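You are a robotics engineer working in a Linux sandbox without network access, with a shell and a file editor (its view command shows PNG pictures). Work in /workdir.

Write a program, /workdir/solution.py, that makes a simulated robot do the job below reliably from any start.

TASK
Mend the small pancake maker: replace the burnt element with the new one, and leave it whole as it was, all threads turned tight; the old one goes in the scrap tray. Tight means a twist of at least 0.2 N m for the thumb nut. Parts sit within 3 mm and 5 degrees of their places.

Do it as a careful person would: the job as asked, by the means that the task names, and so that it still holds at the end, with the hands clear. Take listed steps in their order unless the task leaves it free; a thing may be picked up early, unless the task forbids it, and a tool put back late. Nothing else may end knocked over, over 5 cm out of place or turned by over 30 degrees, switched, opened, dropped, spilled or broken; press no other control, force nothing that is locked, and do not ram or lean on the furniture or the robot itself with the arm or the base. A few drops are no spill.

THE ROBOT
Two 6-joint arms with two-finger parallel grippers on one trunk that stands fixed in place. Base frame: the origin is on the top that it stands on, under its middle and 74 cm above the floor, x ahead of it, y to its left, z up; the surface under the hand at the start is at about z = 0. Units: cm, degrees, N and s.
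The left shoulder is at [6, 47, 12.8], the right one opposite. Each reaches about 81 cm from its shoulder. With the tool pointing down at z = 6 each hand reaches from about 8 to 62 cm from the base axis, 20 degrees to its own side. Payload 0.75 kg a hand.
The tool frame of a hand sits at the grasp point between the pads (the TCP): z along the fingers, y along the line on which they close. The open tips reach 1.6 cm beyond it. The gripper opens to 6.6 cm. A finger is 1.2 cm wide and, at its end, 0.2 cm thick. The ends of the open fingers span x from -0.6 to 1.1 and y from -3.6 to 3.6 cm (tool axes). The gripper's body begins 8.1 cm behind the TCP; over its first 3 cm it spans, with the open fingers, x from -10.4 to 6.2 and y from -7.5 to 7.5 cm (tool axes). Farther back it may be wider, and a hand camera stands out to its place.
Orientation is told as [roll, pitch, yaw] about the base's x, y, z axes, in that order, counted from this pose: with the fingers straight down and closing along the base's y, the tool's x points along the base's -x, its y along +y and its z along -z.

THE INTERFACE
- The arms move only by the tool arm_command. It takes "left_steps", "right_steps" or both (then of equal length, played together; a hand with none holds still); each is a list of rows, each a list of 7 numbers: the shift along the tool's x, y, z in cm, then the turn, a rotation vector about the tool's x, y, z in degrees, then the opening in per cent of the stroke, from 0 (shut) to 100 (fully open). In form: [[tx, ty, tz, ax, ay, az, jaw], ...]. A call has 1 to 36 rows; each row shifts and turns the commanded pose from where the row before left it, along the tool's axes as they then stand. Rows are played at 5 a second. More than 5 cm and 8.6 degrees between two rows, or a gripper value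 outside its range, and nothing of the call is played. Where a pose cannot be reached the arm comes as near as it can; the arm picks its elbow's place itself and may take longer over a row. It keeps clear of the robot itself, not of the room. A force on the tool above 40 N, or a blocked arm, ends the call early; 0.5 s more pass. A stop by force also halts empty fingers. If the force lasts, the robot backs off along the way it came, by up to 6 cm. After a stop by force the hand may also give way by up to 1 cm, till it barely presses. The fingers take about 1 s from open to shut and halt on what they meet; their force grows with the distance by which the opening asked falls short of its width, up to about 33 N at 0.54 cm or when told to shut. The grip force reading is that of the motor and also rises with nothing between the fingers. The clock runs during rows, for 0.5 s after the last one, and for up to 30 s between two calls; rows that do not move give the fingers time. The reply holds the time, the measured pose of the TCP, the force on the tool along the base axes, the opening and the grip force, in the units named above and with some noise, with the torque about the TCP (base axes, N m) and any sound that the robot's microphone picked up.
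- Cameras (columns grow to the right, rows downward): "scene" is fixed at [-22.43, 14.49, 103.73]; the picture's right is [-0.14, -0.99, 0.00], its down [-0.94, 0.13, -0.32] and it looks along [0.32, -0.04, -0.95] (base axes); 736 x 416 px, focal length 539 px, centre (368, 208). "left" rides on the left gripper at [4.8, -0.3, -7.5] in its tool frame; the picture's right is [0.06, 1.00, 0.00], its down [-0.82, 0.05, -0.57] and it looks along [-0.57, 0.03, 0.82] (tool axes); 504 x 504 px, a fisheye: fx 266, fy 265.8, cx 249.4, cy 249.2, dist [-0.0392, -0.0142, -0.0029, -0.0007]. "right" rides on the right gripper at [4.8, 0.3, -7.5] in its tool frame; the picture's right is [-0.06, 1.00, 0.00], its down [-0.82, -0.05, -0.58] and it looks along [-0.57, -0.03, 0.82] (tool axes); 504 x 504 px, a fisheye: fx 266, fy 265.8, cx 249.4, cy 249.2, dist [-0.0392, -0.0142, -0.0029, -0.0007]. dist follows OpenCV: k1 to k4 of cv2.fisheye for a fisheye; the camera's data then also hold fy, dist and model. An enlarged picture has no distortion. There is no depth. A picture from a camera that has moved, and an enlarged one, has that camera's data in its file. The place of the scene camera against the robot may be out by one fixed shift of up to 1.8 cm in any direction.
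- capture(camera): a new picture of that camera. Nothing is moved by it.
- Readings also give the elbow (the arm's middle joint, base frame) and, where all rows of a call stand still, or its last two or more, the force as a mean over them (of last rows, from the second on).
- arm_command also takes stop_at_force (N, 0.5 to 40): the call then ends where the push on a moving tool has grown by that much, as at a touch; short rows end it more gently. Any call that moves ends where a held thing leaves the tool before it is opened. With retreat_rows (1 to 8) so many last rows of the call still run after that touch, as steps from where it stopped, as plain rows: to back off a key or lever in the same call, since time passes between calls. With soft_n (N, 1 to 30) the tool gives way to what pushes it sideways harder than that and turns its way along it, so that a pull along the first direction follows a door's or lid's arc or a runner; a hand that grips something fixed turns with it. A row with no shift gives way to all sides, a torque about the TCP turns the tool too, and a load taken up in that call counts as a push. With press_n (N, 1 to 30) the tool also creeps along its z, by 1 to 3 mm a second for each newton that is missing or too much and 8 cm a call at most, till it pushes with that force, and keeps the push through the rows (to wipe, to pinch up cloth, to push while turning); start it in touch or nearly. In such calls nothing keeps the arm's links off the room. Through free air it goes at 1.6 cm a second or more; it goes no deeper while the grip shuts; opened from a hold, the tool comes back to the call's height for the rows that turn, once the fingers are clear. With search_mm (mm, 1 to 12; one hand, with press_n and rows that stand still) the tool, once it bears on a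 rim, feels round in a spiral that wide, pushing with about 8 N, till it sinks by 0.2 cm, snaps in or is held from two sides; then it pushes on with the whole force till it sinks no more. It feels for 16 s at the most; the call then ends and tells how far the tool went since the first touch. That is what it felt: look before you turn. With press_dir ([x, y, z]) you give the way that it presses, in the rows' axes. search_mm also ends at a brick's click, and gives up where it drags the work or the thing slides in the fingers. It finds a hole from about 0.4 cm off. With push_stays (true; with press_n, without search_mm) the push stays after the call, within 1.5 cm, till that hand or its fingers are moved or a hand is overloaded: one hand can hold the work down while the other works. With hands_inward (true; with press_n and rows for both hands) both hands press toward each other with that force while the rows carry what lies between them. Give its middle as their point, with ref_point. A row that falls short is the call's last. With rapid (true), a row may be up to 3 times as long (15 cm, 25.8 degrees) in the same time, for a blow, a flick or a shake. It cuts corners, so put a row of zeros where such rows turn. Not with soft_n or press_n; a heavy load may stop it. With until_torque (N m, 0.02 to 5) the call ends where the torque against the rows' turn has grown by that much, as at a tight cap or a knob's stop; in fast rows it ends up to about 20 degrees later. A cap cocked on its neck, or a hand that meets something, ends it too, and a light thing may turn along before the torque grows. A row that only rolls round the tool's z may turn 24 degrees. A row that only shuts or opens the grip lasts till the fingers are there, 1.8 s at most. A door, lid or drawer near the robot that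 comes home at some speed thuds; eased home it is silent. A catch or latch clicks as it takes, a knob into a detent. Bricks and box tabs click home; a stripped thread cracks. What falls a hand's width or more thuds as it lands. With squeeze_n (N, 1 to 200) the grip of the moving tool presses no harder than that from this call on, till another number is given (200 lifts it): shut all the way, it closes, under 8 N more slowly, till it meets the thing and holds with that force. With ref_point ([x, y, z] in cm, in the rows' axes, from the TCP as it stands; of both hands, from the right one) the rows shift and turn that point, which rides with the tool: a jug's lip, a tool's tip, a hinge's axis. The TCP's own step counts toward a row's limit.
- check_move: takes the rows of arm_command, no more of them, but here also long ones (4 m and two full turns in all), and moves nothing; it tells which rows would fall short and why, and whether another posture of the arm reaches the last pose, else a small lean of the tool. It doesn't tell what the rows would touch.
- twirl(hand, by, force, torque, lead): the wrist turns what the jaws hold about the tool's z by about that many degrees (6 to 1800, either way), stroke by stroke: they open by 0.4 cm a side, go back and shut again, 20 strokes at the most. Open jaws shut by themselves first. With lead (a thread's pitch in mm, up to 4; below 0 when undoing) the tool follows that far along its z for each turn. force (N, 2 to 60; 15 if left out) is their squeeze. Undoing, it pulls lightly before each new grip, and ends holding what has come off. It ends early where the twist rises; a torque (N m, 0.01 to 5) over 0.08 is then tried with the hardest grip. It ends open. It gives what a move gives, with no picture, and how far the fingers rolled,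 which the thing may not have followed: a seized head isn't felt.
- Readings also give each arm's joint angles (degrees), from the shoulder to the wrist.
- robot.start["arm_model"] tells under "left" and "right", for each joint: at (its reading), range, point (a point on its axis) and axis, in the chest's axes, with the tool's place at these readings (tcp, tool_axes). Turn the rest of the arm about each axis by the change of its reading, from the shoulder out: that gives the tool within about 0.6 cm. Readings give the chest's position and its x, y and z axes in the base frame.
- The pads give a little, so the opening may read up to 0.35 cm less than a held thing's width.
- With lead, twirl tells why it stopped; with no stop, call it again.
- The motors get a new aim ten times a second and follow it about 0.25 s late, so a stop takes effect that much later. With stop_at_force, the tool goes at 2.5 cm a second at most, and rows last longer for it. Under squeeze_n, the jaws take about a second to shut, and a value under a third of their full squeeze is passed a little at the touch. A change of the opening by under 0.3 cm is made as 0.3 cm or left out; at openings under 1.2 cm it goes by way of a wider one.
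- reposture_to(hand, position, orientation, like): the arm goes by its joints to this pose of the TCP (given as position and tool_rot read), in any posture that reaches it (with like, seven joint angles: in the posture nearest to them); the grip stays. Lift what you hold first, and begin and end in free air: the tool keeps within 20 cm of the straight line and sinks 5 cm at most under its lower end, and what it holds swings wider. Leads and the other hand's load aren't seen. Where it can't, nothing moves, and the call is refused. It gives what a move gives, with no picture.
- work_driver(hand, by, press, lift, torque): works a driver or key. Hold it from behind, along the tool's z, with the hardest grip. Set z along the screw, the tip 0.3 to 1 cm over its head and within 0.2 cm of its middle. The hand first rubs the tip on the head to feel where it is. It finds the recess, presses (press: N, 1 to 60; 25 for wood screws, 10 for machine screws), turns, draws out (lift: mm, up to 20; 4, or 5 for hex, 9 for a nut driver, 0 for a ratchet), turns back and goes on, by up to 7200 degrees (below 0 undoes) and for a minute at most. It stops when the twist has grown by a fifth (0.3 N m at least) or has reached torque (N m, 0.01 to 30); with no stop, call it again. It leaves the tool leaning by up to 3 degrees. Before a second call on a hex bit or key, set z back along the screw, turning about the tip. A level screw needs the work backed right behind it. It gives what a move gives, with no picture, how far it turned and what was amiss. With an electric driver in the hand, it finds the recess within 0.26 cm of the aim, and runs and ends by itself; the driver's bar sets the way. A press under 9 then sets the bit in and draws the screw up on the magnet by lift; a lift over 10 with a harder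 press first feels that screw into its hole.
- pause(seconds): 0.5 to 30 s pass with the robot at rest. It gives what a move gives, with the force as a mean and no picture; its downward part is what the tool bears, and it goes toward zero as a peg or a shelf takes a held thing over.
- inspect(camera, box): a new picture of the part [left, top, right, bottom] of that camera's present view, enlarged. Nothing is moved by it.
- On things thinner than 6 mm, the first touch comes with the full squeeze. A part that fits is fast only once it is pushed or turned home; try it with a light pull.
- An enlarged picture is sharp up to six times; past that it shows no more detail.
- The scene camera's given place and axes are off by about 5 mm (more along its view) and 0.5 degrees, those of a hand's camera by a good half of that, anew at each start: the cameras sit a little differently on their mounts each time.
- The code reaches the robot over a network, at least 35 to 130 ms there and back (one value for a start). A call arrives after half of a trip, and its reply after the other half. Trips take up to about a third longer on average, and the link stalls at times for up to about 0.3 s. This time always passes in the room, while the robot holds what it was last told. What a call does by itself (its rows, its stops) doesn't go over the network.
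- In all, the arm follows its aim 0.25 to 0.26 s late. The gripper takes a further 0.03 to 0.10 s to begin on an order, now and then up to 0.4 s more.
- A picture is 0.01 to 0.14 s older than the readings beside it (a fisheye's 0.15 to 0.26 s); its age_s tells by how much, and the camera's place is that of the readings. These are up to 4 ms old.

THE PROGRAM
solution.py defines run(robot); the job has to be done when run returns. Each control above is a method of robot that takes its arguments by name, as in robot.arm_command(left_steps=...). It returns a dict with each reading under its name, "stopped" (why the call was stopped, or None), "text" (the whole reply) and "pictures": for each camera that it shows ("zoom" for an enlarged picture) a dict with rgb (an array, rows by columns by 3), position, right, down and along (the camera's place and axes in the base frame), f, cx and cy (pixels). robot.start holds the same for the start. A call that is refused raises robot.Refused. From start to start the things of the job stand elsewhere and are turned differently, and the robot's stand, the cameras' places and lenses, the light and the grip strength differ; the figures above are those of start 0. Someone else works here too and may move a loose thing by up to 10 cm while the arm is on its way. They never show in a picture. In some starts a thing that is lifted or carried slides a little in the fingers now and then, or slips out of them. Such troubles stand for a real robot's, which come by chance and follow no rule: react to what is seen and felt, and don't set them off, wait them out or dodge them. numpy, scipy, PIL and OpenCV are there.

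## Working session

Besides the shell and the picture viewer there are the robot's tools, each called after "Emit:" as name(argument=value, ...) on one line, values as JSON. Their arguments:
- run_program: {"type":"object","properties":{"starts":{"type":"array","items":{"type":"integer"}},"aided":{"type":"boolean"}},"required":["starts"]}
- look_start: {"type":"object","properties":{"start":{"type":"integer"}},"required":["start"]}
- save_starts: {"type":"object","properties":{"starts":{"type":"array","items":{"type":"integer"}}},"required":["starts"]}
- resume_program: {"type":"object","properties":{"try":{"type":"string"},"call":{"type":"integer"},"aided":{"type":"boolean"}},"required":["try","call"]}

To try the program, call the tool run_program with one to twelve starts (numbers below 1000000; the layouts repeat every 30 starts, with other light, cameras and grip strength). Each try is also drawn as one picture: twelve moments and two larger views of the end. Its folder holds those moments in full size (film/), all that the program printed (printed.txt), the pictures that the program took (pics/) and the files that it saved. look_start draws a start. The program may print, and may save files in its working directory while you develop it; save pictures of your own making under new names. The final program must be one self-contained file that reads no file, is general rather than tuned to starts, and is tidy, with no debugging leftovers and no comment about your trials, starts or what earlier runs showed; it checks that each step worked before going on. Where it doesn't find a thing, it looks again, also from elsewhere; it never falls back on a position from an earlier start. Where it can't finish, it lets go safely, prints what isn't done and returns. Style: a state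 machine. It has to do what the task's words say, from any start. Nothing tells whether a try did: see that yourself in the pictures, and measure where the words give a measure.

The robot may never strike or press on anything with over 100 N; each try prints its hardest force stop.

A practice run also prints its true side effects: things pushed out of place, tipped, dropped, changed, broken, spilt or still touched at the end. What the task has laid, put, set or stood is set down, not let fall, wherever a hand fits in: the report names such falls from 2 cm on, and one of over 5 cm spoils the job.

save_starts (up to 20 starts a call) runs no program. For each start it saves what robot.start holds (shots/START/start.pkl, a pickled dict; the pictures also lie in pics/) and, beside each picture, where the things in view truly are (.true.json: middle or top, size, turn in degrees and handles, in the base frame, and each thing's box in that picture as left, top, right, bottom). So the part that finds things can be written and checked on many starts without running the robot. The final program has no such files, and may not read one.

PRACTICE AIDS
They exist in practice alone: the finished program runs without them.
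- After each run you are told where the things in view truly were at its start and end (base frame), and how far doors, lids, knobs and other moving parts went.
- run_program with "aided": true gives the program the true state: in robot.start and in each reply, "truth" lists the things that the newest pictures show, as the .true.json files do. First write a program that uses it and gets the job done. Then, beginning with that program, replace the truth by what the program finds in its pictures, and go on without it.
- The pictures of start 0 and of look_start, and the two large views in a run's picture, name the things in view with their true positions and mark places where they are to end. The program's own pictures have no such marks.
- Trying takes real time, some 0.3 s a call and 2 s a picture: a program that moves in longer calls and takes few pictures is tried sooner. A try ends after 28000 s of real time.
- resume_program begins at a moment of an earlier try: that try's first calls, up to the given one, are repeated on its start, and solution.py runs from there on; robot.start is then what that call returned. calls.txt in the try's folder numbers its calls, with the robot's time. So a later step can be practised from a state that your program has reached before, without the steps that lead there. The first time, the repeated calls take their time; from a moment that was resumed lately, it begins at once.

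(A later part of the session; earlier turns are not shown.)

```bash
cd /workdir; tail -n 90 runs/050_start140/log.txt | cut -c1-260
```

```text
      TRUE well plate [-2.5, 18.5, 4.5] yaw -150.0 tilt 4 
      TRUE small pancake maker [16.5, 11.1, 2.9] yaw -91.0 tilt 0 
   (231) fit PLATE_HELD: [ -2.44  17.95   0.22  -2.1   -2.59 -59.08] mid [10.86 23.85  4.39] share 0.99 n 88
   (233) fit PLATE_HELD: [ -2.4   18.17   3.5   -0.38  -0.48 -58.71] mid [10.93 23.98  7.7 ] share 0.99 n 88
GRIP lifted [  2.56  14.62   5.3  -10.47  11.46   0.44] 2.56 32.6 Fz -4.5
   (238) fit BASE: [16.78 11.11 -0.03  0.36 -0.44 -0.11] mid [16.75 11.09  4.45] share 0.95 n 122
   (238) fit BASE: [16.92 11.04 -0.04 -0.09  0.04 -0.57] mid [16.93 11.04  4.44] share 0.89 n 54
   (238) fit PLATE_HELD: [18.4  11.41  3.42 -0.62  0.62  0.95] mid [20.2  25.88  7.45] share 0.96 n 195
holes [1.24 0.42 3.36 1.79 0.43 3.56]
   (241) fit PLATE_HELD: [17.13 11.15  2.31 -0.13 -1.11 -0.68] mid [19.22 25.53  6.52] share 0.95 n 232
holes [0.13 0.11 2.34 0.09 0.11 2.36]
   (244) fit PLATE_HELD: [17.   11.    1.72  0.13 -0.51 -0.31] mid [19.04 25.38  5.97] share 0.95 n 238
holes [-0.01 -0.05  1.79  0.08 -0.05  1.71]
down (1.5, 1.2, 0.8) True [-0.1   0.08  0.79  0.2   0.43 -0.01] [-0.3 -1.2 -2.2]
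   (249) fit PLATE_HELD: [16.9  11.13  0.73  0.15  0.48 -0.44] mid [19.05 25.5   4.95] share 0.94 n 245
holes [-0.01  0.07  0.81  0.03  0.07  0.72]
== set_nuts_on at call 252 t 444 real 818
   (254) fit NUT: [20.69 40.69 -0.03 -0.04 -0.18 -0.  ] mid [20.69 40.69  1.37] share 0.94 n 60
   (255) fit NUT: [25.79 -1.67  0.05 -0.01  0.02 -0.  ] mid [25.79 -1.66  1.45] share 0.95 n 61
   [260 455.4] arm_command 14 {} l:[20.48, 27.06, 9.54] F[-2.2, 1.7, -1.1] M[0.03, 0.01, -0.01] o0.0 r:[18.88, 0.06, 9.25] F[0.7, 2.1, 1.5] M[-0.12, 0.07, -0.01] o2.3 stopped in row 9 (left hand): the held thing left the tool; the commanded pose is now the  
set_nuts_on: a move was stopped: stopped in row 9 (left hand): the held thing left the tool; the commanded pose is now the measured one
== recover at call 260 t 455 real 834
      TRUE well plate [16.7, 11.0, 4.2] yaw -91.0 tilt 0 
      TRUE new element [16.5, 11.1, 2.9] yaw -91.0 tilt 0 
      TRUE thumb nut [19.9, 33.7, 1.2] yaw -120.0 tilt 90 
      TRUE thumb nut [18.8, 0.5, 7.5] yaw -24.0 tilt 0 
      TRUE scrap tray [27.0, -16.5, 1.8] yaw -90.0 tilt 0 
      TRUE small pancake maker [16.5, 11.1, 2.9] yaw -91.0 tilt 0 
      TRUE burnt element [27.0, -17.1, 1.9] yaw 0.0 tilt 22 
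   (265) search NUT: none
   [266 463.2] arm_command 11 {} l:[9.92, 9.01, 21.48] F[-1.7, 4.6, -2.5] M[-0.07, -0.08, 0.02] o6.59  ['left hand out of reach, approached as far as the arm can: row 7 (row 7: the arm would meet the other arm; shor']
recover: a move was stopped: out of reach
== recover at call 266 t 463 real 846
      TRUE well plate [16.7, 11.0, 4.2] yaw -91.0 tilt 0 
      TRUE new element [16.5, 11.1, 2.9] yaw -91.0 tilt 0 
      TRUE thumb nut [19.0, 0.4, 7.5] yaw -25.0 tilt 0 
      TRUE scrap tray [27.0, -16.5, 1.8] yaw -90.0 tilt 0 
      TRUE small pancake maker [16.5, 11.1, 2.9] yaw -91.0 tilt 0 
      TRUE burnt element [27.0, -17.1, 1.9] yaw 0.0 tilt 22 
   (271) search NUT: none
   [272 470.1] arm_command 11 {} l:[9.84, 8.89, 21.39] F[-1.4, 4.9, -1.5] M[-0.05, -0.08, -0.01] o6.59  ['left hand out of reach, approached as far as the arm can: row 7 (row 7: the arm would meet the other arm; shor']
recover: a move was stopped: out of reach
== recover at call 272 t 470 real 858
      TRUE well plate [16.7, 11.0, 4.2] yaw -91.0 tilt 0 
      TRUE new element [16.5, 11.1, 2.9] yaw -91.0 tilt 0 
      TRUE thumb nut [19.0, 0.4, 7.5] yaw -25.0 tilt 0 
      TRUE scrap tray [27.0, -16.5, 1.8] yaw -90.0 tilt 0 
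      TRUE small pancake maker [16.5, 11.1, 2.9] yaw -91.0 tilt 0 
      TRUE burnt element [27.0, -17.1, 1.9] yaw 0.0 tilt 22 
   (277) search NUT: none
   [278 476.8] arm_command 11 {} l:[9.84, 8.85, 21.55] F[-1.4, 3.6, -1.9] M[-0.13, 0.0, 0.04] o6.59  ['left hand out of reach, approached as far as the arm can: row 7 (row 7: the arm would meet the other arm; shor']
recover: a move was stopped: out of reach
== recover at call 278 t 477 real 871
      TRUE well plate [16.7, 11.0, 4.2] yaw -91.0 tilt 0 
      TRUE new element [16.5, 11.1, 2.9] yaw -91.0 tilt 0 
      TRUE thumb nut [18.9, 0.4, 7.5] yaw -24.0 tilt 0 
      TRUE scrap tray [27.0, -16.5, 1.8] yaw -90.0 tilt 0 
      TRUE small pancake maker [16.5, 11.1, 2.9] yaw -91.0 tilt 0 
      TRUE burnt element [27.0, -17.1, 1.9] yaw 0.0 tilt 22 
   (283) search NUT: none
   [284 483.6] arm_command 11 {} l:[9.8, 8.9, 21.38] F[-1.8, 4.6, -1.7] M[-0.12, -0.02, 0.04] o6.59  ['left hand out of reach, approached as far as the arm can: row 7 (row 7: the arm would meet the other arm; shor']
recover: a move was stopped: out of reach
== recover at call 284 t 484 real 884
      TRUE well plate [16.7, 11.0, 4.2] yaw -91.0 tilt 0 
      TRUE new element [16.5, 11.1, 2.9] yaw -91.0 tilt 0 
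      TRUE thumb nut [18.9, 0.4, 7.5] yaw -24.0 tilt 0 
      TRUE scrap tray [27.0, -16.5, 1.8] yaw -90.0 tilt 0 
      TRUE small pancake maker [16.5, 11.1, 2.9] yaw -91.0 tilt 0 
      TRUE burnt element [27.0, -17.1, 1.9] yaw 0.0 tilt 22 
   (289) search NUT: none
   [290 490.3] arm_command 11 {} l:[9.9, 9.07, 21.36] F[-2.0, 3.6, -2.5] M[-0.09, -0.04, 0.05] o6.59  ['left hand out of reach, approached as far as the arm can: row 7 (row 7: the arm would meet the other arm; shor']
recover: a move was stopped: out of reach
== recover at call 290 t 490 real 896
      TRUE well plate [16.7, 11.0, 4.2] yaw -91.0 tilt 0 
      TRUE new element [16.5, 11.1, 2.9] yaw -91.0 tilt 0 
      TRUE thumb nut [18.9, 0.4, 7.5] yaw -25.0 tilt 0 
      TRUE scrap tray [27.0, -16.5, 1.8] yaw -90.0 tilt 0 
      TRUE small pancake maker [16.5, 11.1, 2.9] yaw -91.0 tilt 0 
      TRUE burnt element [27.0, -17.1, 1.9] yaw 0.0 tilt 22 
   (295) search NUT: none
   [296 497.1] arm_command 11 {} l:[9.89, 9.02, 21.25] F[-1.6, 4.3, -1.8] M[-0.11, -0.1, 0.0] o6.59  ['left hand out of reach, approached as far as the arm can: row 7 (row 7: the arm would meet the other arm; shor']
recover: a move was stopped: out of reach
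== recover at call 296 t 497 real 909
      TRUE well plate [16.7, 11.0, 4.2] yaw -91.0 tilt 0 
      TRUE new element [16.5, 11.1, 2.9] yaw -91.0 tilt 0 
      TRUE thumb nut [19.0, 0.4, 7.5] yaw -25.0 tilt 0 
      TRUE scrap tray [27.0, -16.5, 1.8] yaw -90.0 tilt 0 
      TRUE small pancake maker [16.5, 11.1, 2.9] yaw -91.0 tilt 0 
      TRUE burnt element [27.0, -17.1, 1.9] yaw 0.0 tilt 22 
END call 297 t 497.1 real 910
```

```bash
cd /workdir; cat src/p0_head.py src/p2_parts.py src/p5_hands.py src/p4_room.py
```

```text
"""Mend the small pancake maker: swap the burnt element for the new one.

Lengths are in cm, angles in degrees, poses are 4 x 4 matrices in the base frame.
"""
import math
from contextlib import suppress

import cv2
import numpy as np
from scipy.optimize import least_squares
from scipy.spatial.transform import Rotation

HANDS = ("left", "right")
UP = np.array([0.0, 0.0, 1.0])


# ---------------------------------------------------------------- geometry

def frame(position=(0, 0, 0), axes=None):
    pose = np.eye(4)
    pose[:3, 3] = position
    if axes is not None:
        pose[:3, :3] = axes
    return pose


def turn(vector):
    """The rotation matrix of a rotation vector in degrees."""
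    return cv2.Rodrigues(np.radians(np.asarray(vector, float)))[0]


def turn_of(axes):
    """The rotation vector, in degrees, of a rotation matrix."""
    return Rotation.from_matrix(axes).as_rotvec(degrees=True)


def flat(x, y, z=0.0, yaw=0.0):
    return frame((x, y, z), turn((0, 0, yaw)))


def inverse(pose):
    return frame(-pose[:3, :3].T @ pose[:3, 3], pose[:3, :3].T)


def apply(pose, points):
    return np.asarray(points, float) @ pose[:3, :3].T + pose[:3, 3]


def shifted(pose, shift):
    return frame(pose[:3, 3] + shift, pose[:3, :3])


def unit(vectors):
    return vectors / (np.linalg.norm(vectors, axis=-1, keepdims=True) + 1e-12)


def length(vector):
    return float(np.linalg.norm(vector))


def heading(vector):
    return math.degrees(math.atan2(vector[1], vector[0]))


def yaw_of(pose):
    return heading(pose[:3, 0])


def tilt_of(pose):
    return math.degrees(math.acos(np.clip(pose[2, 2], -1, 1)))


def wrap(angle, period=360.0):
    return (angle + period / 2) % period - period / 2


def swing(start, end):
    """The smallest rotation that takes one direction to another."""
    axis = np.cross(start, end)
    return turn(unit(axis) * math.degrees(math.atan2(length(axis), np.dot(start, end))))


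def ramp(values, low, high):
    return np.clip((values - low) / (high - low), 0, 1)


# ---------------------------------------------------------------- the parts
# Each is modelled where it sits in the whole maker: z from the table, studs along y, the front panel toward -x.

SIDE = {"left": 1, "right": -1}
STUD_Y, STUD_TOP, RIM, PLATE_TOP = 10.4, 5.8, 4.48, 4.9
HANDLE_Y, HANDLE_BOTTOM = 14.4, 3.3
SOCKET_TOP, PIN_TIP, RING_Z = 2.7, 1.5, 4.07
NUT_HEIGHT, NUT_WIDTH, BLOCK_WIDTH, HANDLE_WIDTH = 2.2, 2.55, 4.2, 2.4
TRAY_FLOOR = 0.4

HOUSING = [Drum("red", 0, 0, 8.6, (1.35, RIM), bore=7.78), Drum("", 0, 0, 7.78, (0, 1.35)),
           Box("dark", -8.9, 0, (1.4, 6.0), (1.45, 3.9), 0.3), Box("dark", 8.8, 0, (0.9, 2.8), (0.8, 3.0), 0.1),
           *[Box("red", 0, side * 10.0, (3.0, 3.3), (2.8, RIM), 0.05) for side in (1, -1)]]
STUDS = [Drum("grey", 0, side * STUD_Y, 0.3, (RIM, STUD_TOP), step=0.3) for side in (1, -1)]
SOCKET = [Box("", 0, 0, (2.8, 4.6), (1.35, SOCKET_TOP)),
          *[Drum("dark", 0, side * 1.2, 0.29, (SOCKET_TOP - 0.3, SOCKET_TOP + 0.02)) for side in (1, -1)]]
LID = [Drum("dark", 0, 0, 8.6, (RIM, PLATE_TOP)), Strap("dark", (2.8, 27.4), (RIM, PLATE_TOP), [(0, STUD_Y), (0, -STUD_Y)], 0.39),
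       *[Box("dark", 0, side * HANDLE_Y, (4.4, HANDLE_WIDTH), (HANDLE_BOTTOM, 5.13), 0.35) for side in (1, -1)]]


def knob(y, seat):
    top = seat + NUT_HEIGHT
    return [Drum("pale", 0, y, 1.24, (seat + 0.55, top), step=0.25), Drum("dark", 0, y, 0.31, (top - 0.3, top + 0.02))]


def lying(block_height, tip=(0, 0, 0)):
    """An element's pose with the middle of its block at some height over the origin, tipped by a turn."""
    return frame((0, 0, block_height), turn(tip)) @ frame((0, 0, -3.6))


def element(name, tube_look, tube_radius, block_look, blob_look):
    leg = np.array([[1.1, 1.2, RING_Z], [4.64, 1.2, RING_Z], [5.09, 1.75, RING_Z]])
    path = np.r_[leg, arc(0, 0, RING_Z, 5.6, 25.5, 334.5), leg[::-1] * [1, -1, 1]]
    solids = [Tube(tube_look, path, tube_radius), Box(block_look, 0, 0, (2.2, BLOCK_WIDTH), (2.75, 4.42), 0.22, 0.2)]
    rests = [ON_ITS_PINS, lying(2.6)] + [lying(2.3, (angle * x, angle * y, 0)) for angle in (10, 20)
                                         for x, y in ((1, 0), (-1, 0), (0, 1), (0, -1))]
    return Part(name, solids, (0, 0, 3.6), (blob_look, 1.2, 2.6), rests, (2, 2, 1, 12, 12, 15), 70)


ON_ITS_PINS = lying(1.98, (0, 22, 0))
PLATE_RESTS = [frame((0, 0, -HANDLE_BOTTOM)), np.eye(4)] + [frame((0, 0, 3), turn((tip, 0, 0))) @ frame((0, 0, -RIM)) for tip in (9, -9)]
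MAKER = Part("the maker", HOUSING + LID + knob(STUD_Y, PLATE_TOP) + knob(-STUD_Y, PLATE_TOP), (0, 0, RIM),
             ("dark", 8.0, PLATE_TOP), least=90)
LIDDED = Part("the maker", HOUSING + LID + STUDS, (0, 0, RIM), ("dark", 8.0, PLATE_TOP), least=60)
BASE = Part("the open maker", HOUSING + STUDS + SOCKET, (0, 0, RIM), ("grey", 7.0, 3.0), least=40)
PLATE = Part("the plate", LID, (0, 0, RIM), ("dark", 8.0, 3.0), PLATE_RESTS, (2, 2, 1, 6, 3, 6), 40, 0.6, True)
PLATE_HELD = Part(PLATE.name, LID, (2, HANDLE_Y, 4.2), faint=True)
NUT = Part("a thumb nut", knob(0, 0), (0, 0, 1.4), ("pale", 1.1, 1.8), slack=(2, 2, 0.3, 2, 2, 0.01), least=22)
STUD = Part("a stud", [Drum("pale", 0, 0, 0.29, (0, STUD_TOP - PLATE_TOP - 0.04), step=0.15)], (0, 0, 0.5), least=8)
OLD = element("the burnt element", "dark", 0.34, "brown", "brown")
NEW = element("the new element", "grey", 0.28, "grey", "pale")
NEW_INSIDE = Part(NEW.name, NEW.solids, NEW.middle, least=60, share=0.5, faint=True)
TRAY = Part("the scrap tray", [Box("yellow", 0, 0, (15.8, 16.8), (0, 3.6), 0.5, 0.6)], (0, 0, 2), ("yellow", 7.5, 2.0))


# ---------------------------------------------------------------- handling things

TRAVEL_HEIGHT, STRAY = 11.0, 25.0
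LOOKOUTS = [(14, 17, 20), (24, 6, 22), (14, 6, 22), (30, 22, 22), (24, 40, 22), (-2, 20, 22)]


class Thing:
    """A loose part: where it was last seen and, while it is held, how it sits in the hand."""

    def __init__(self, part, width, area, pose=None):
        self.part, self.width, self.area, self.pose = part, width, area, pose
        self.hand = self.grip = None
        self.tried = []


def best_of(fits):
    return max((found for found in fits if found and found.good), key=lambda found: found.merit, default=None)


def carried(area, grip):
    """An area of balls in the axes of the tool that holds it."""
    return np.column_stack([apply(grip, area[:, :3]), area[:, 3]])


def other(hand):
    return HANDS[hand == "left"]


class Handler(Rig):
    """Moves the hands about the table, and finds, takes up and sets down things."""

    def __init__(self, robot):
        super().__init__(robot)
        self.room = None
        self.loads, self.lost = {}, []

    def rest(self, hand):
        return self.arms[hand].eased(pointing_down(19, 27 * SIDE[hand], 16, -45 * SIDE[hand]))

    def way(self, hand, start, goal, height, load=None):
        """Waypoints up to a height, across and down, keeping the hand and its load clear of tall things; and their cost."""
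        arm = self.arms[hand]
        first, last = arm.eased(raised(start, height)), arm.eased(raised(goal, height))
        if self.room is None:
            return [first, last, goal], 0.0

        def crowding(poses):
            cost = self.room.crowding(GRIPPER_BODY, poses).max()
            return cost if load is None else 0.3 * cost + 2 * self.room.crowding(load, poses).max()

        detours = [[], [frame(first[:3, 3], last[:3, :3])], [frame(last[:3, 3], first[:3, :3])]]
        for aside in (6 * turn((0, 0, side))[0] for side in range(0, 360, 90)):
            detours += [[frame((first[:3, 3] + last[:3, 3]) / 2 + aside, end[:3, :3])] for end in (first, last)]
            detours += [[frame(pivot[:3, 3] + aside, end[:3, :3]) for end in (first, last)] for pivot in (first, last)]
        unavoidable, ways = crowding(np.array([first, last])), []
        for detour in detours:
            across = [first, *map(arm.eased, detour), last]
            passed = np.concatenate([arm.between(a, b) for a, b in zip(across, across[1:])])
            cost = crowding(passed) + 3 * max(0, *[arm.elbow_out(pose) for pose in passed[::2]]) ** 2
            ways.append((across + [goal], cost + 0.3 * len(detour)))
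            if cost < unavoidable + 0.3:
                break
        return min(ways, key=lambda way: way[1])

    def travel(self, goals, height=TRAVEL_HEIGHT, pace=4.0, **options):
        """Takes hands, with what they hold, over the low things to poses; an idle hand makes way first."""
        for hand in HANDS:
            if hand not in goals and hand not in self.loads and self.miss(hand, self.rest(hand)) > 5.0:
                self.move({hand: self.way(hand, self.arms[hand].pose, self.rest(hand), TRAVEL_HEIGHT)[0]}, rest=0)
        routes = {}
        for hand, goal in goals.items():
            load = carried(self.loads[hand].area, self.loads[hand].grip) if hand in self.loads else None
            routes[hand] = self.way(hand, self.arms[hand].pose, goal, height, load)[0] if self.miss(hand, goal) > 2.0 else [goal]
        self.move(routes, pace, **options)

    def locate(self, part, last=None, region=True):
        """Looks for a part from over the table; near its last place, if it has one."""
        lookouts = [(hand, pointing_down(x, y * SIDE[hand], z, 0, 25)) for x, y, z in LOOKOUTS for hand in HANDS[::-1]]
        if last is not None:
            lookouts.sort(key=lambda lookout: length((lookout[1] - last)[:2, 3]))
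            region = region & around(last, STRAY)
        for hand, lookout in lookouts:
            if hand not in self.loads and (self.room is None or lookout[0, 3] < 20 or self.room.crowding(GRIPPER_BODY, lookout) < 20):
                self.travel({hand: self.arms[hand].eased(lookout)}, rest=2, opening=STROKE)
                found = search(self.look(hand), part, region)
                if found:
                    return found.pose
        raise Setback(part.name + " is not to be seen")

    def take(self, things, **options):
        """Shuts the hands on things, and checks that each is held."""
        self.grip(things, 0, **options)
        for hand, thing in things.items():
            arm = self.arms[hand]
            if not arm.holds(thing.width):
                raise Setback(f"the fingers did not close on {thing.part.name} as they should")
            thing.hand, thing.grip = hand, inverse(arm.pose) @ thing.pose
            self.loads[hand] = thing

    def let_go(self, hands):
        self.play({hand: [[0.0] * 6 + [100 * min(STROKE, self.arms[hand].opening + 1.4) / STROKE]] * 2 for hand in hands})
        for hand in list(hands):
            self.release(hand)

    def release(self, hand):
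        thing = self.loads.pop(hand, None)
        if thing:
            thing.pose, thing.hand = self.arms[hand].pose @ thing.grip, None

    def lose(self, thing, last):
        thing.pose = last
        self.lost.append(thing)

    def check_hold(self, hand, slack, others=(), view=None, part=None):
        """Sees how the held thing now sits in the fingers."""
        thing = self.loads[hand]
        view, part = view or self.look(hand), part or thing.part
        found = fit([view], part, view.tool @ thing.grip, NEAR, slack, others)
        if not found.good:
            found = fit([view], part, view.tool @ thing.grip, WIDE, 3 * np.array(slack), others)
        if not self.arms[hand].holds(thing.width):
            raise Setback(thing.part.name + " has slipped out")
        if found.good:
            thing.grip = inverse(view.tool) @ found.pose
        return view

    def tool_for(self, hand, pose):
        """Where a hand must be for the thing that it holds to have a pose."""
        return pose @ inverse(self.loads[hand].grip)

    def height_over(self, hand, place):
        return (inverse(place) @ self.arms[hand].pose @ self.loads[hand].grip)[2, 3]

    def let_down(self, hand, place, heights):
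        """Lowers the held thing over a place, step by step; tells whether it got as far as it should."""
        for height in heights:
            self.move({hand: self.tool_for(hand, shifted(place, height * UP))}, 0.2, rest=2)
            if self.height_over(hand, place) > height + 0.25:
                return False
        return True

    def feel_way(self, hand, place, height):
        """Feels round with the held thing where it has caught on a rim; tells whether it sank to a height."""
        down = -self.arms[hand].pose[2, :3]
        self.play({hand: [[0.0] * 7] * 2}, press_n=8, search_mm=3, press_dir=down.tolist())
        return self.height_over(hand, place) < height

    def back_off(self, hands, distance=4.0):
        self.move({hand: self.arms[hand].eased(backed_off(self.arms[hand].pose, distance)) for hand in hands}, 3.0, rest=0)


# ---------------------------------------------------------------- the room

BODY_HEIGHT, TRUNK_RADIUS = 10.0, 4.0
GRIPPER_BODY = np.array([[5.5, 0, -9, 2.5], [0, 6, -9.5, 2.2], [0, -6, -9.5, 2.2], [-8.5, 0, -10, 2.2], [0, 0, -10, 4]])
PLATE_AREA = np.array([[0, 0, 0, 8.6]] + [[x, side * y, 0, 1.7] for side in (1, -1)
                                          for x, y in ((0, 10), (0, 12), (-1, HANDLE_Y), (1, HANDLE_Y))])
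MAKER_AREA = np.r_[PLATE_AREA, [[-8, 2, 0, 2], [-8, -2, 0, 2], [8, 0, 0, 1.8]]]
ELEMENT_AREA = np.array([[0, 0, 3.6, 6.0]])
NUT_AREA = np.array([[0, 0, 0, 2.4], [0, 2.8, 0, 1.7], [0, -2.8, 0, 1.7]])
TRAY_AREA = np.array([[x, y, 0, 3.5] for x in (-5.2, 0, 5.2) for y in (-5.6, 0, 5.6)])


def discs(area, poses):
    """The discs (x, y, radius) that an area of balls covers on the table, at a pose or at each of many."""
    middles = area[:, :3] @ np.swapaxes(poses[..., :2, :3], -1, -2) + poses[..., None, :2, 3]
    return np.concatenate([middles, np.broadcast_to(area[:, 3:], middles.shape[:-1] + (1,))], axis=-1)


def gap_between(own, others):
    distance = np.linalg.norm(own[..., None, :2] - others[:, :2], axis=-1)
    return (distance - own[..., None, 2] - others[:, 2]).min(axis=(-1, -2))


class Room:
    """What the pictures have shown to be free: the table's top, and the air over the low things."""

    def __init__(self, views, low):
        table = self.seen_free(views, 0.0, ["table"])
        air = self.seen_free(views, BODY_HEIGHT, ["table", "yellow", "card"]) | table | low
        self.table, self.air = (self.distances(free & ~around(np.eye(4), TRUNK_RADIUS)) for free in (table, air))

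    @staticmethod
    def seen_free(views, height, looks):
        free = np.zeros(GRID.shape[:2], np.uint8)
        for view in views:
            layers = [view.from_above(look, height) for look in looks]
            shown = (sum(values for values, _ in layers) > 0.6) & layers[0][1]
            free |= cv2.morphologyEx(shown.astype(np.uint8), cv2.MORPH_OPEN, np.ones((5, 5), np.uint8))
        return cv2.morphologyEx(free, cv2.MORPH_CLOSE, np.ones((3, 3), np.uint8))

    @staticmethod
    def distances(free):
        """For each cell the distance to the nearest one that is not free; negative inside those."""
        free[[0, -1]] = free[:, [0, -1]] = 0
        return GRID_STEP * (cv2.distanceTransform(free, cv2.DIST_L2, 5) - cv2.distanceTransform(1 - free, cv2.DIST_L2, 5))

    @staticmethod
    def gap(distances, own):
        cells = np.clip(np.round((own[..., :2] - GRID[0, 0]) / GRID_STEP).astype(int), 0, np.array(GRID.shape[:2]) - 1)
        return (distances[cells[..., 0], cells[..., 1]] - own[..., 2]).min(axis=-1)

    def space(self, area, poses, taken):
        """How much room is left round an area set on the table, where the discs in taken are not free either."""
        own = discs(area, poses)
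        return np.minimum(self.gap(self.table, own), gap_between(own, taken))

    def crowding(self, area, poses):
        """A cost for coming near to tall things."""
        return np.maximum(0.0, 1.5 - self.gap(self.air, discs(area, poses))) ** 2
```

```bash
cd /workdir; cat src/p3_arm.py
```

```text
# ---------------------------------------------------------------- the arms

DOWN = np.diag([-1.0, 1.0, -1.0])
STROKE = 6.6
JOINTS = [0, 1, 3, 4, 5, 6]
JOINT_PLAY = np.array([0.09, 0.63, 0.42, 0.22, 0.2, 0.13])
ELBOW_LIMIT = 50.0


class Setback(Exception):
    """A step did not work out; it is taken up again from a fresh look."""


def pointing_down(x, y, z, yaw=0.0, pitch=0.0):
    return frame((x, y, z), turn((0, 0, yaw)) @ turn((0, pitch, 0)) @ DOWN)


def backed_off(tool, distance):
    return tool @ frame((0, 0, -distance))


def raised(pose, height):
    """The pose, lifted to a height if it is below it."""
    return shifted(pose, max(0.0, height - pose[2, 3]) * UP)


class Arm:
    """One arm: its kinematics, its calibration and what it last read."""

    def __init__(self, hand, start):
        model = start["arm_model"][hand]
        chest = frame(start["chest position"], np.transpose(start["chest axes"]))
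        self.hand = hand
        self.zero = np.array(model["at"], float)[JOINTS]
        self.limits = np.array(model["range"], float)[JOINTS]
        self.points = apply(chest, np.array(model["point"])[JOINTS])
        self.axes = unit(np.array(model["axis"])[JOINTS] @ chest[:3, :3].T)
        left, _, right = np.linalg.svd(np.transpose(model["tool_axes"]))
        self.home = chest @ frame(model["tcp"], left @ right)
        self.shoulder = self.points[1]
        self.upper_arm = length(self.points[2] - self.shoulder)
        self.span = self.upper_arm + length(self.points[4] - self.points[2])
        self.offsets, self.shift = np.zeros(6), np.zeros(3)
        self.play, self.jaw = np.zeros(6), 100.0
        self.update(start)
        self.camera = self.given_camera = inverse(self.read_pose) @ camera_pose(start["pictures"][hand])
        self.table_colour = View(start["pictures"][hand], np.eye(4)).table_colour

    def update(self, reply):
        axes = Rotation.from_euler("xyz", reply[self.hand + "_tool_rot"], degrees=True).as_matrix() @ DOWN
        self.read_pose = frame(reply[self.hand + "_position"], axes)
        self.joints = self.inverse_kinematics(self.read_pose, np.array(reply[self.hand + "_joint angles"])[JOINTS])
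        self.opening = reply[self.hand + "_opening"]
        self.force = np.array(reply[self.hand + "_ft_force"])
        self.moment = np.array(reply[self.hand + "_moment"])

    def chain(self, joints):
        """The tool's pose at these joint angles, and a point on each joint's axis with its direction."""
        axes, shift, points, directions = np.eye(3), np.zeros(3), [], []
        for point, axis, angle in zip(self.points, self.axes, joints - self.zero):
            points.append(axes @ point + shift)
            directions.append(axes @ axis)
            axes = axes @ turn(axis * angle)
            shift = points[-1] - axes @ point
        return frame(shift, axes) @ self.home, np.array(points), np.array(directions)

    def inverse_kinematics(self, goal, joints):
        joints = np.array(joints, float)
        for _ in range(30):
            pose, points, directions = self.chain(joints)
            miss = np.r_[goal[:3, 3] - pose[:3, 3], cv2.Rodrigues(goal[:3, :3] @ pose[:3, :3].T)[0].ravel()]
            if np.abs(miss).max() < 1e-4:
                break
            slopes = np.vstack([np.cross(directions, pose[:3, 3] - points).T, directions.T])
            step = np.degrees(np.linalg.lstsq(slopes, miss, rcond=None)[0])
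            joints += step * min(1.0, 25 / np.abs(step).max())
        return joints

    def pose_at(self, joints):
        """Where the tool truly is when the joints read so."""
        return shifted(self.chain(joints + self.offsets)[0], self.shift)

    @property
    def pose(self):
        return self.pose_at(self.joints)

    def wrist(self, tool):
        return (tool @ inverse(self.home) @ np.r_[self.points[4], 1])[:3]

    def stretch(self, tool):
        """By how much the arm is short of being straight at a pose."""
        return self.span - length(self.wrist(tool) - self.shoulder)

    def rough_joints(self, tool):
        """Joint angles with the shoulder's swivel and the wrist's roll about right for a pose."""
        swivel = wrap(heading(self.wrist(tool) - self.shoulder) - heading(self.points[4] - self.shoulder))
        roll = self.zero[5] + (yaw_of(tool) - yaw_of(self.home) - swivel) * np.sign(self.axes[5, 2])
        return np.r_[self.zero[0] + swivel * self.axes[0, 2], self.zero[1:5], wrap(roll)]

    def joints_for(self, tool):
        """The readings at which the tool truly has this pose, with the elbow up."""
        joints = self.inverse_kinematics(shifted(tool, -self.shift), self.rough_joints(tool)) - self.offsets
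        return np.r_[joints[:5], wrap(joints[5])]

    def elbow_out(self, tool):
        """How far the elbow stands out sideways beyond the space over the robot's own base."""
        line = self.wrist(tool) - self.shoulder
        along = (length(line) ** 2 + self.upper_arm ** 2 - (self.span - self.upper_arm) ** 2) / (2 * length(line))
        across = math.sqrt(max(0.0, self.upper_arm ** 2 - along ** 2))
        elbow = self.shoulder + along * unit(line) + across * unit(UP - unit(line) * unit(line)[2])
        return abs(elbow[1]) - ELBOW_LIMIT

    def eased(self, tool):
        """A pose near to this one, in free air, at which the arm is neither folded back nor straight."""
        outward = unit((tool[:3, 3] - self.shoulder) * [1, 1, 0])
        for step, amiss in ((-0.5, lambda: self.stretch(tool) < 1.5), (0.5, lambda: self.elbow_out(tool) > 0)):
            for _ in range(50):
                if not amiss():
                    break
                tool = shifted(tool, step * outward)
        return tool

    def strain(self, tool):
        """A cost for working at a pose: the arm nearly straight or folded, or the wrist near its stop."""
        radius, above = length((tool[:3, 3] - self.shoulder)[:2]), shifted(tool, 3 * UP)
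        return (10 * max(0.0, 3.0 - self.stretch(above)) ** 2 + 0.1 * max(0.0, 22 - radius) ** 2
                + 0.6 * max(0.0, self.elbow_out(above) + 1.5) ** 2
                + 0.2 * max(0.0, abs(self.rough_joints(tool)[5]) - 150) ** 2 + 0.002 * (180 - tilt_of(tool)) ** 2)

    def between(self, start, end):
        """Poses that the tool passes on its way from one pose to another."""
        first, last = self.joints_for(start), self.joints_for(end)
        return np.array([frame(start[:3, 3] + share * (end - start)[:3, 3], self.pose_at(first + share * (last - first))[:3, :3])
                         for share in np.linspace(0, 1, 13)])

    def trend(self, start, end):
        """How far each joint would go if it kept the pace at which it leaves on a straight line between two postures."""
        first, last = self.chain(start)[0], self.chain(end)[0]
        near = frame(0.9 * first[:3, 3] + 0.1 * last[:3, 3], self.chain(0.9 * start + 0.1 * end)[0][:3, :3])
        return 10 * (self.inverse_kinematics(near, start) - start)

    def path(self, waypoints, pace):
        """Commanded poses along straight lines through the waypoints, making up for the joints' play."""
        def leaning(trend, play):
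            return np.where(np.abs(trend) > 0.04, np.sign(trend) * JOINT_PLAY, play)

        if min(map(self.stretch, waypoints)) < 0.1:
            raise Setback(f"a place is out of the {self.hand} hand's reach")
        goals = [self.joints_for(waypoint) for waypoint in waypoints]
        joints, play = self.joints, leaning(self.trend(self.joints, goals[0]), self.play)
        poses = [self.chain(joints + self.play)[0], self.chain(joints + play)[0]]
        for goal in goals:
            next_play = leaning(-self.trend(goal, joints), play)
            start, end = joints + play, goal + next_play
            origin, target = poses[-1][:3, 3], self.chain(end)[0][:3, 3]
            sweep = [self.chain(start + (end - start) * share)[0][:3, :3] for share in np.linspace(0, 1, 7)]
            angle = 6 * max(length(turn_of(a.T @ b)) for a, b in zip(sweep, sweep[1:]))
            count = max(1, math.ceil(length(target - origin) / pace), math.ceil(angle / min(8.0, 3 * pace + 1.5)))
            for share in np.arange(1, count + 1) / count:
                poses.append(frame(origin + (target - origin) * share, self.chain(start + (end - start) * share)[0][:3, :3]))
            joints, play = goal, next_play
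        return poses, joints, play

    def holds(self, width):
        return self.jaw == 0 and width - 0.75 < self.opening < width + 0.45


class Shot:
    """A hand camera picture with the arm's state when it was taken."""

    def __init__(self, arm, picture):
        self.arm, self.picture, self.opening = arm, picture, arm.opening
        self.joints = arm.inverse_kinematics(camera_pose(picture) @ inverse(arm.given_camera), arm.joints)

    def view(self):
        tool = self.arm.pose_at(self.joints)
        view = View(self.picture, tool @ self.arm.camera, self.arm.table_colour)
        view.tool = tool
        view.blank_gripper(tool, self.opening)
        return view


class Rig:
    """The robot's two arms and their cameras."""

    def __init__(self, robot):
        self.robot = robot
        self.arms = {hand: Arm(hand, robot.start) for hand in HANDS}
        self.heard = ""

    def call(self, control, **arguments):
        reply = getattr(self.robot, control)(**arguments)
        for arm in self.arms.values():
            arm.update(reply)
        self.heard += "".join(line for line in reply["text"].splitlines() if line.startswith("heard"))
        return reply

    def shoot(self, hand):
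        return Shot(self.arms[hand], self.robot.capture(camera=hand)["pictures"][hand])

    def look(self, hand):
        return self.shoot(hand).view()

    def play(self, rows, **options):
        """Plays rows of any number for one hand or both; gives the reason if they were stopped."""
        count, stopped = max(map(len, rows.values()), default=0), None
        rows = {hand: own + [[0.0] * 6 + own[-1][6:]] * (count - len(own)) for hand, own in rows.items()}
        for first in range(0, count, 36):
            steps = {hand + "_steps": [[float(value) for value in row] for row in own[first:first + 36]]
                     for hand, own in rows.items()}
            reply = self.call("arm_command", **steps, **options)
            stopped = reply["stopped"] or ("out of reach" if "out of reach" in reply["text"] else None)
            if stopped:
                break
        for hand, own in rows.items():
            self.arms[hand].jaw = own[-1][6]
        return stopped

    def go(self, goals, pace=4.0, rest=1, opening=None, **options):
        """Moves hands to poses, or through lists of poses; gives the reason if the move was stopped."""
        rows, plans = {}, {}
        for hand, goal in goals.items():
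            arm = self.arms[hand]
            jaw = arm.jaw if opening is None else min(100.0, 100 * opening / STROKE)
            poses, joints, play = arm.path(goal if isinstance(goal, list) else [goal], pace)
            steps = [inverse(a) @ b for a, b in zip(poses, poses[1:])]
            rows[hand] = [[*step[:3, 3], *turn_of(step[:3, :3]), jaw] for step in steps] + [[0.0] * 6 + [jaw]] * rest
            plans[hand] = (arm.joints, joints + play, play)
        stopped = self.play(rows, **options)
        for hand, (before, command, play) in plans.items():
            arm = self.arms[hand]
            lag = np.clip(command - arm.joints, -JOINT_PLAY, JOINT_PLAY)
            arm.play = np.zeros(6) if stopped else np.where(np.abs(arm.joints - before) > 0.25, play, lag)
        return stopped

    def move(self, goals, pace=4.0, **options):
        """A move through free air."""
        stopped = self.go(goals, pace, **options)
        if stopped:
            raise Setback("a move was stopped: " + stopped)

    def miss(self, hand, goal):
        """How far a hand is from a pose, in cm; a degree counts as a millimetre."""
        difference = inverse(goal) @ self.arms[hand].pose
        return max(length(difference[:3, 3]), 0.1 * length(turn_of(difference[:3, :3])))

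    def settle(self, goals, within=0.08, tries=4, pace=1.5, **options):
        """Moves hands to poses and corrects them until they are there."""
        for _ in range(tries):
            self.move(goals, pace, **options)
            goals = {hand: goal for hand, goal in goals.items() if self.miss(hand, goal) > within}
            if not goals:
                break

    def nudge(self, shifts, **options):
        """Shifts the hands' commanded poses, which changes how hard they press on what they touch."""
        return self.play({hand: [[*shift @ self.arms[hand].pose[:3, :3] / 2, 0, 0, 0, self.arms[hand].jaw]] * 2
                          for hand, shift in shifts.items()}, **options)

    def grip(self, hands, opening, **options):
        self.play({hand: [[0.0] * 6 + [min(100.0, 100 * opening / STROKE)]] * 2 for hand in hands}, **options)

    def calibrate_camera(self, shots):
        """Finds where a hand's camera truly sits, from how it sees the open fingers."""
        arm = shots[0].arm
        views = [View(shot.picture, arm.given_camera, arm.table_colour) for shot in shots]
        found = fit(views, OpenFingers(STROKE), np.eye(4), WIDE[1:])
        if found.good:
            arm.camera = inverse(found.pose) @ arm.given_camera

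    def calibrate_arms(self, sightings, guess):
        """Finds the joints' offsets from shots of one part that stands on the table; gives that part's pose."""
        floor = np.diag(np.array([0.04] * 3 + [0.15] * 3) ** 2)
        seen = [(shot, inverse(shot.arm.pose_at(shot.joints)) @ found.pose @ frame(MAKER.middle),
                 np.linalg.cholesky(np.linalg.inv(np.linalg.inv(found.information) + floor)).T)
                for shot, found in sightings]
        spread = np.r_[np.tile([2.0] * 6 + [0.3] * 3, 2), 100, 100, 100]

        def misses(values):
            for arm, own in zip(self.arms.values(), values[:18].reshape(2, 9)):
                arm.offsets, arm.shift = own[:6].copy(), own[6:].copy()
            standing = flat(guess[0, 3] + values[18], guess[1, 3] + values[19], MAKER.middle[2], yaw_of(guess) + values[20])
            gaps = [(inverse(shot.arm.pose_at(shot.joints) @ relative) @ standing, weight) for shot, relative, weight in seen]
            return np.concatenate([weight @ np.r_[gap[:3, 3], turn_of(gap[:3, :3])] for gap, weight in gaps] + [values / spread])

        values = least_squares(misses, np.zeros(21), loss="soft_l1", f_scale=2.0).x
        misses(values)
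        return flat(guess[0, 3] + values[18], guess[1, 3] + values[19], 0, yaw_of(guess) + values[20])
```

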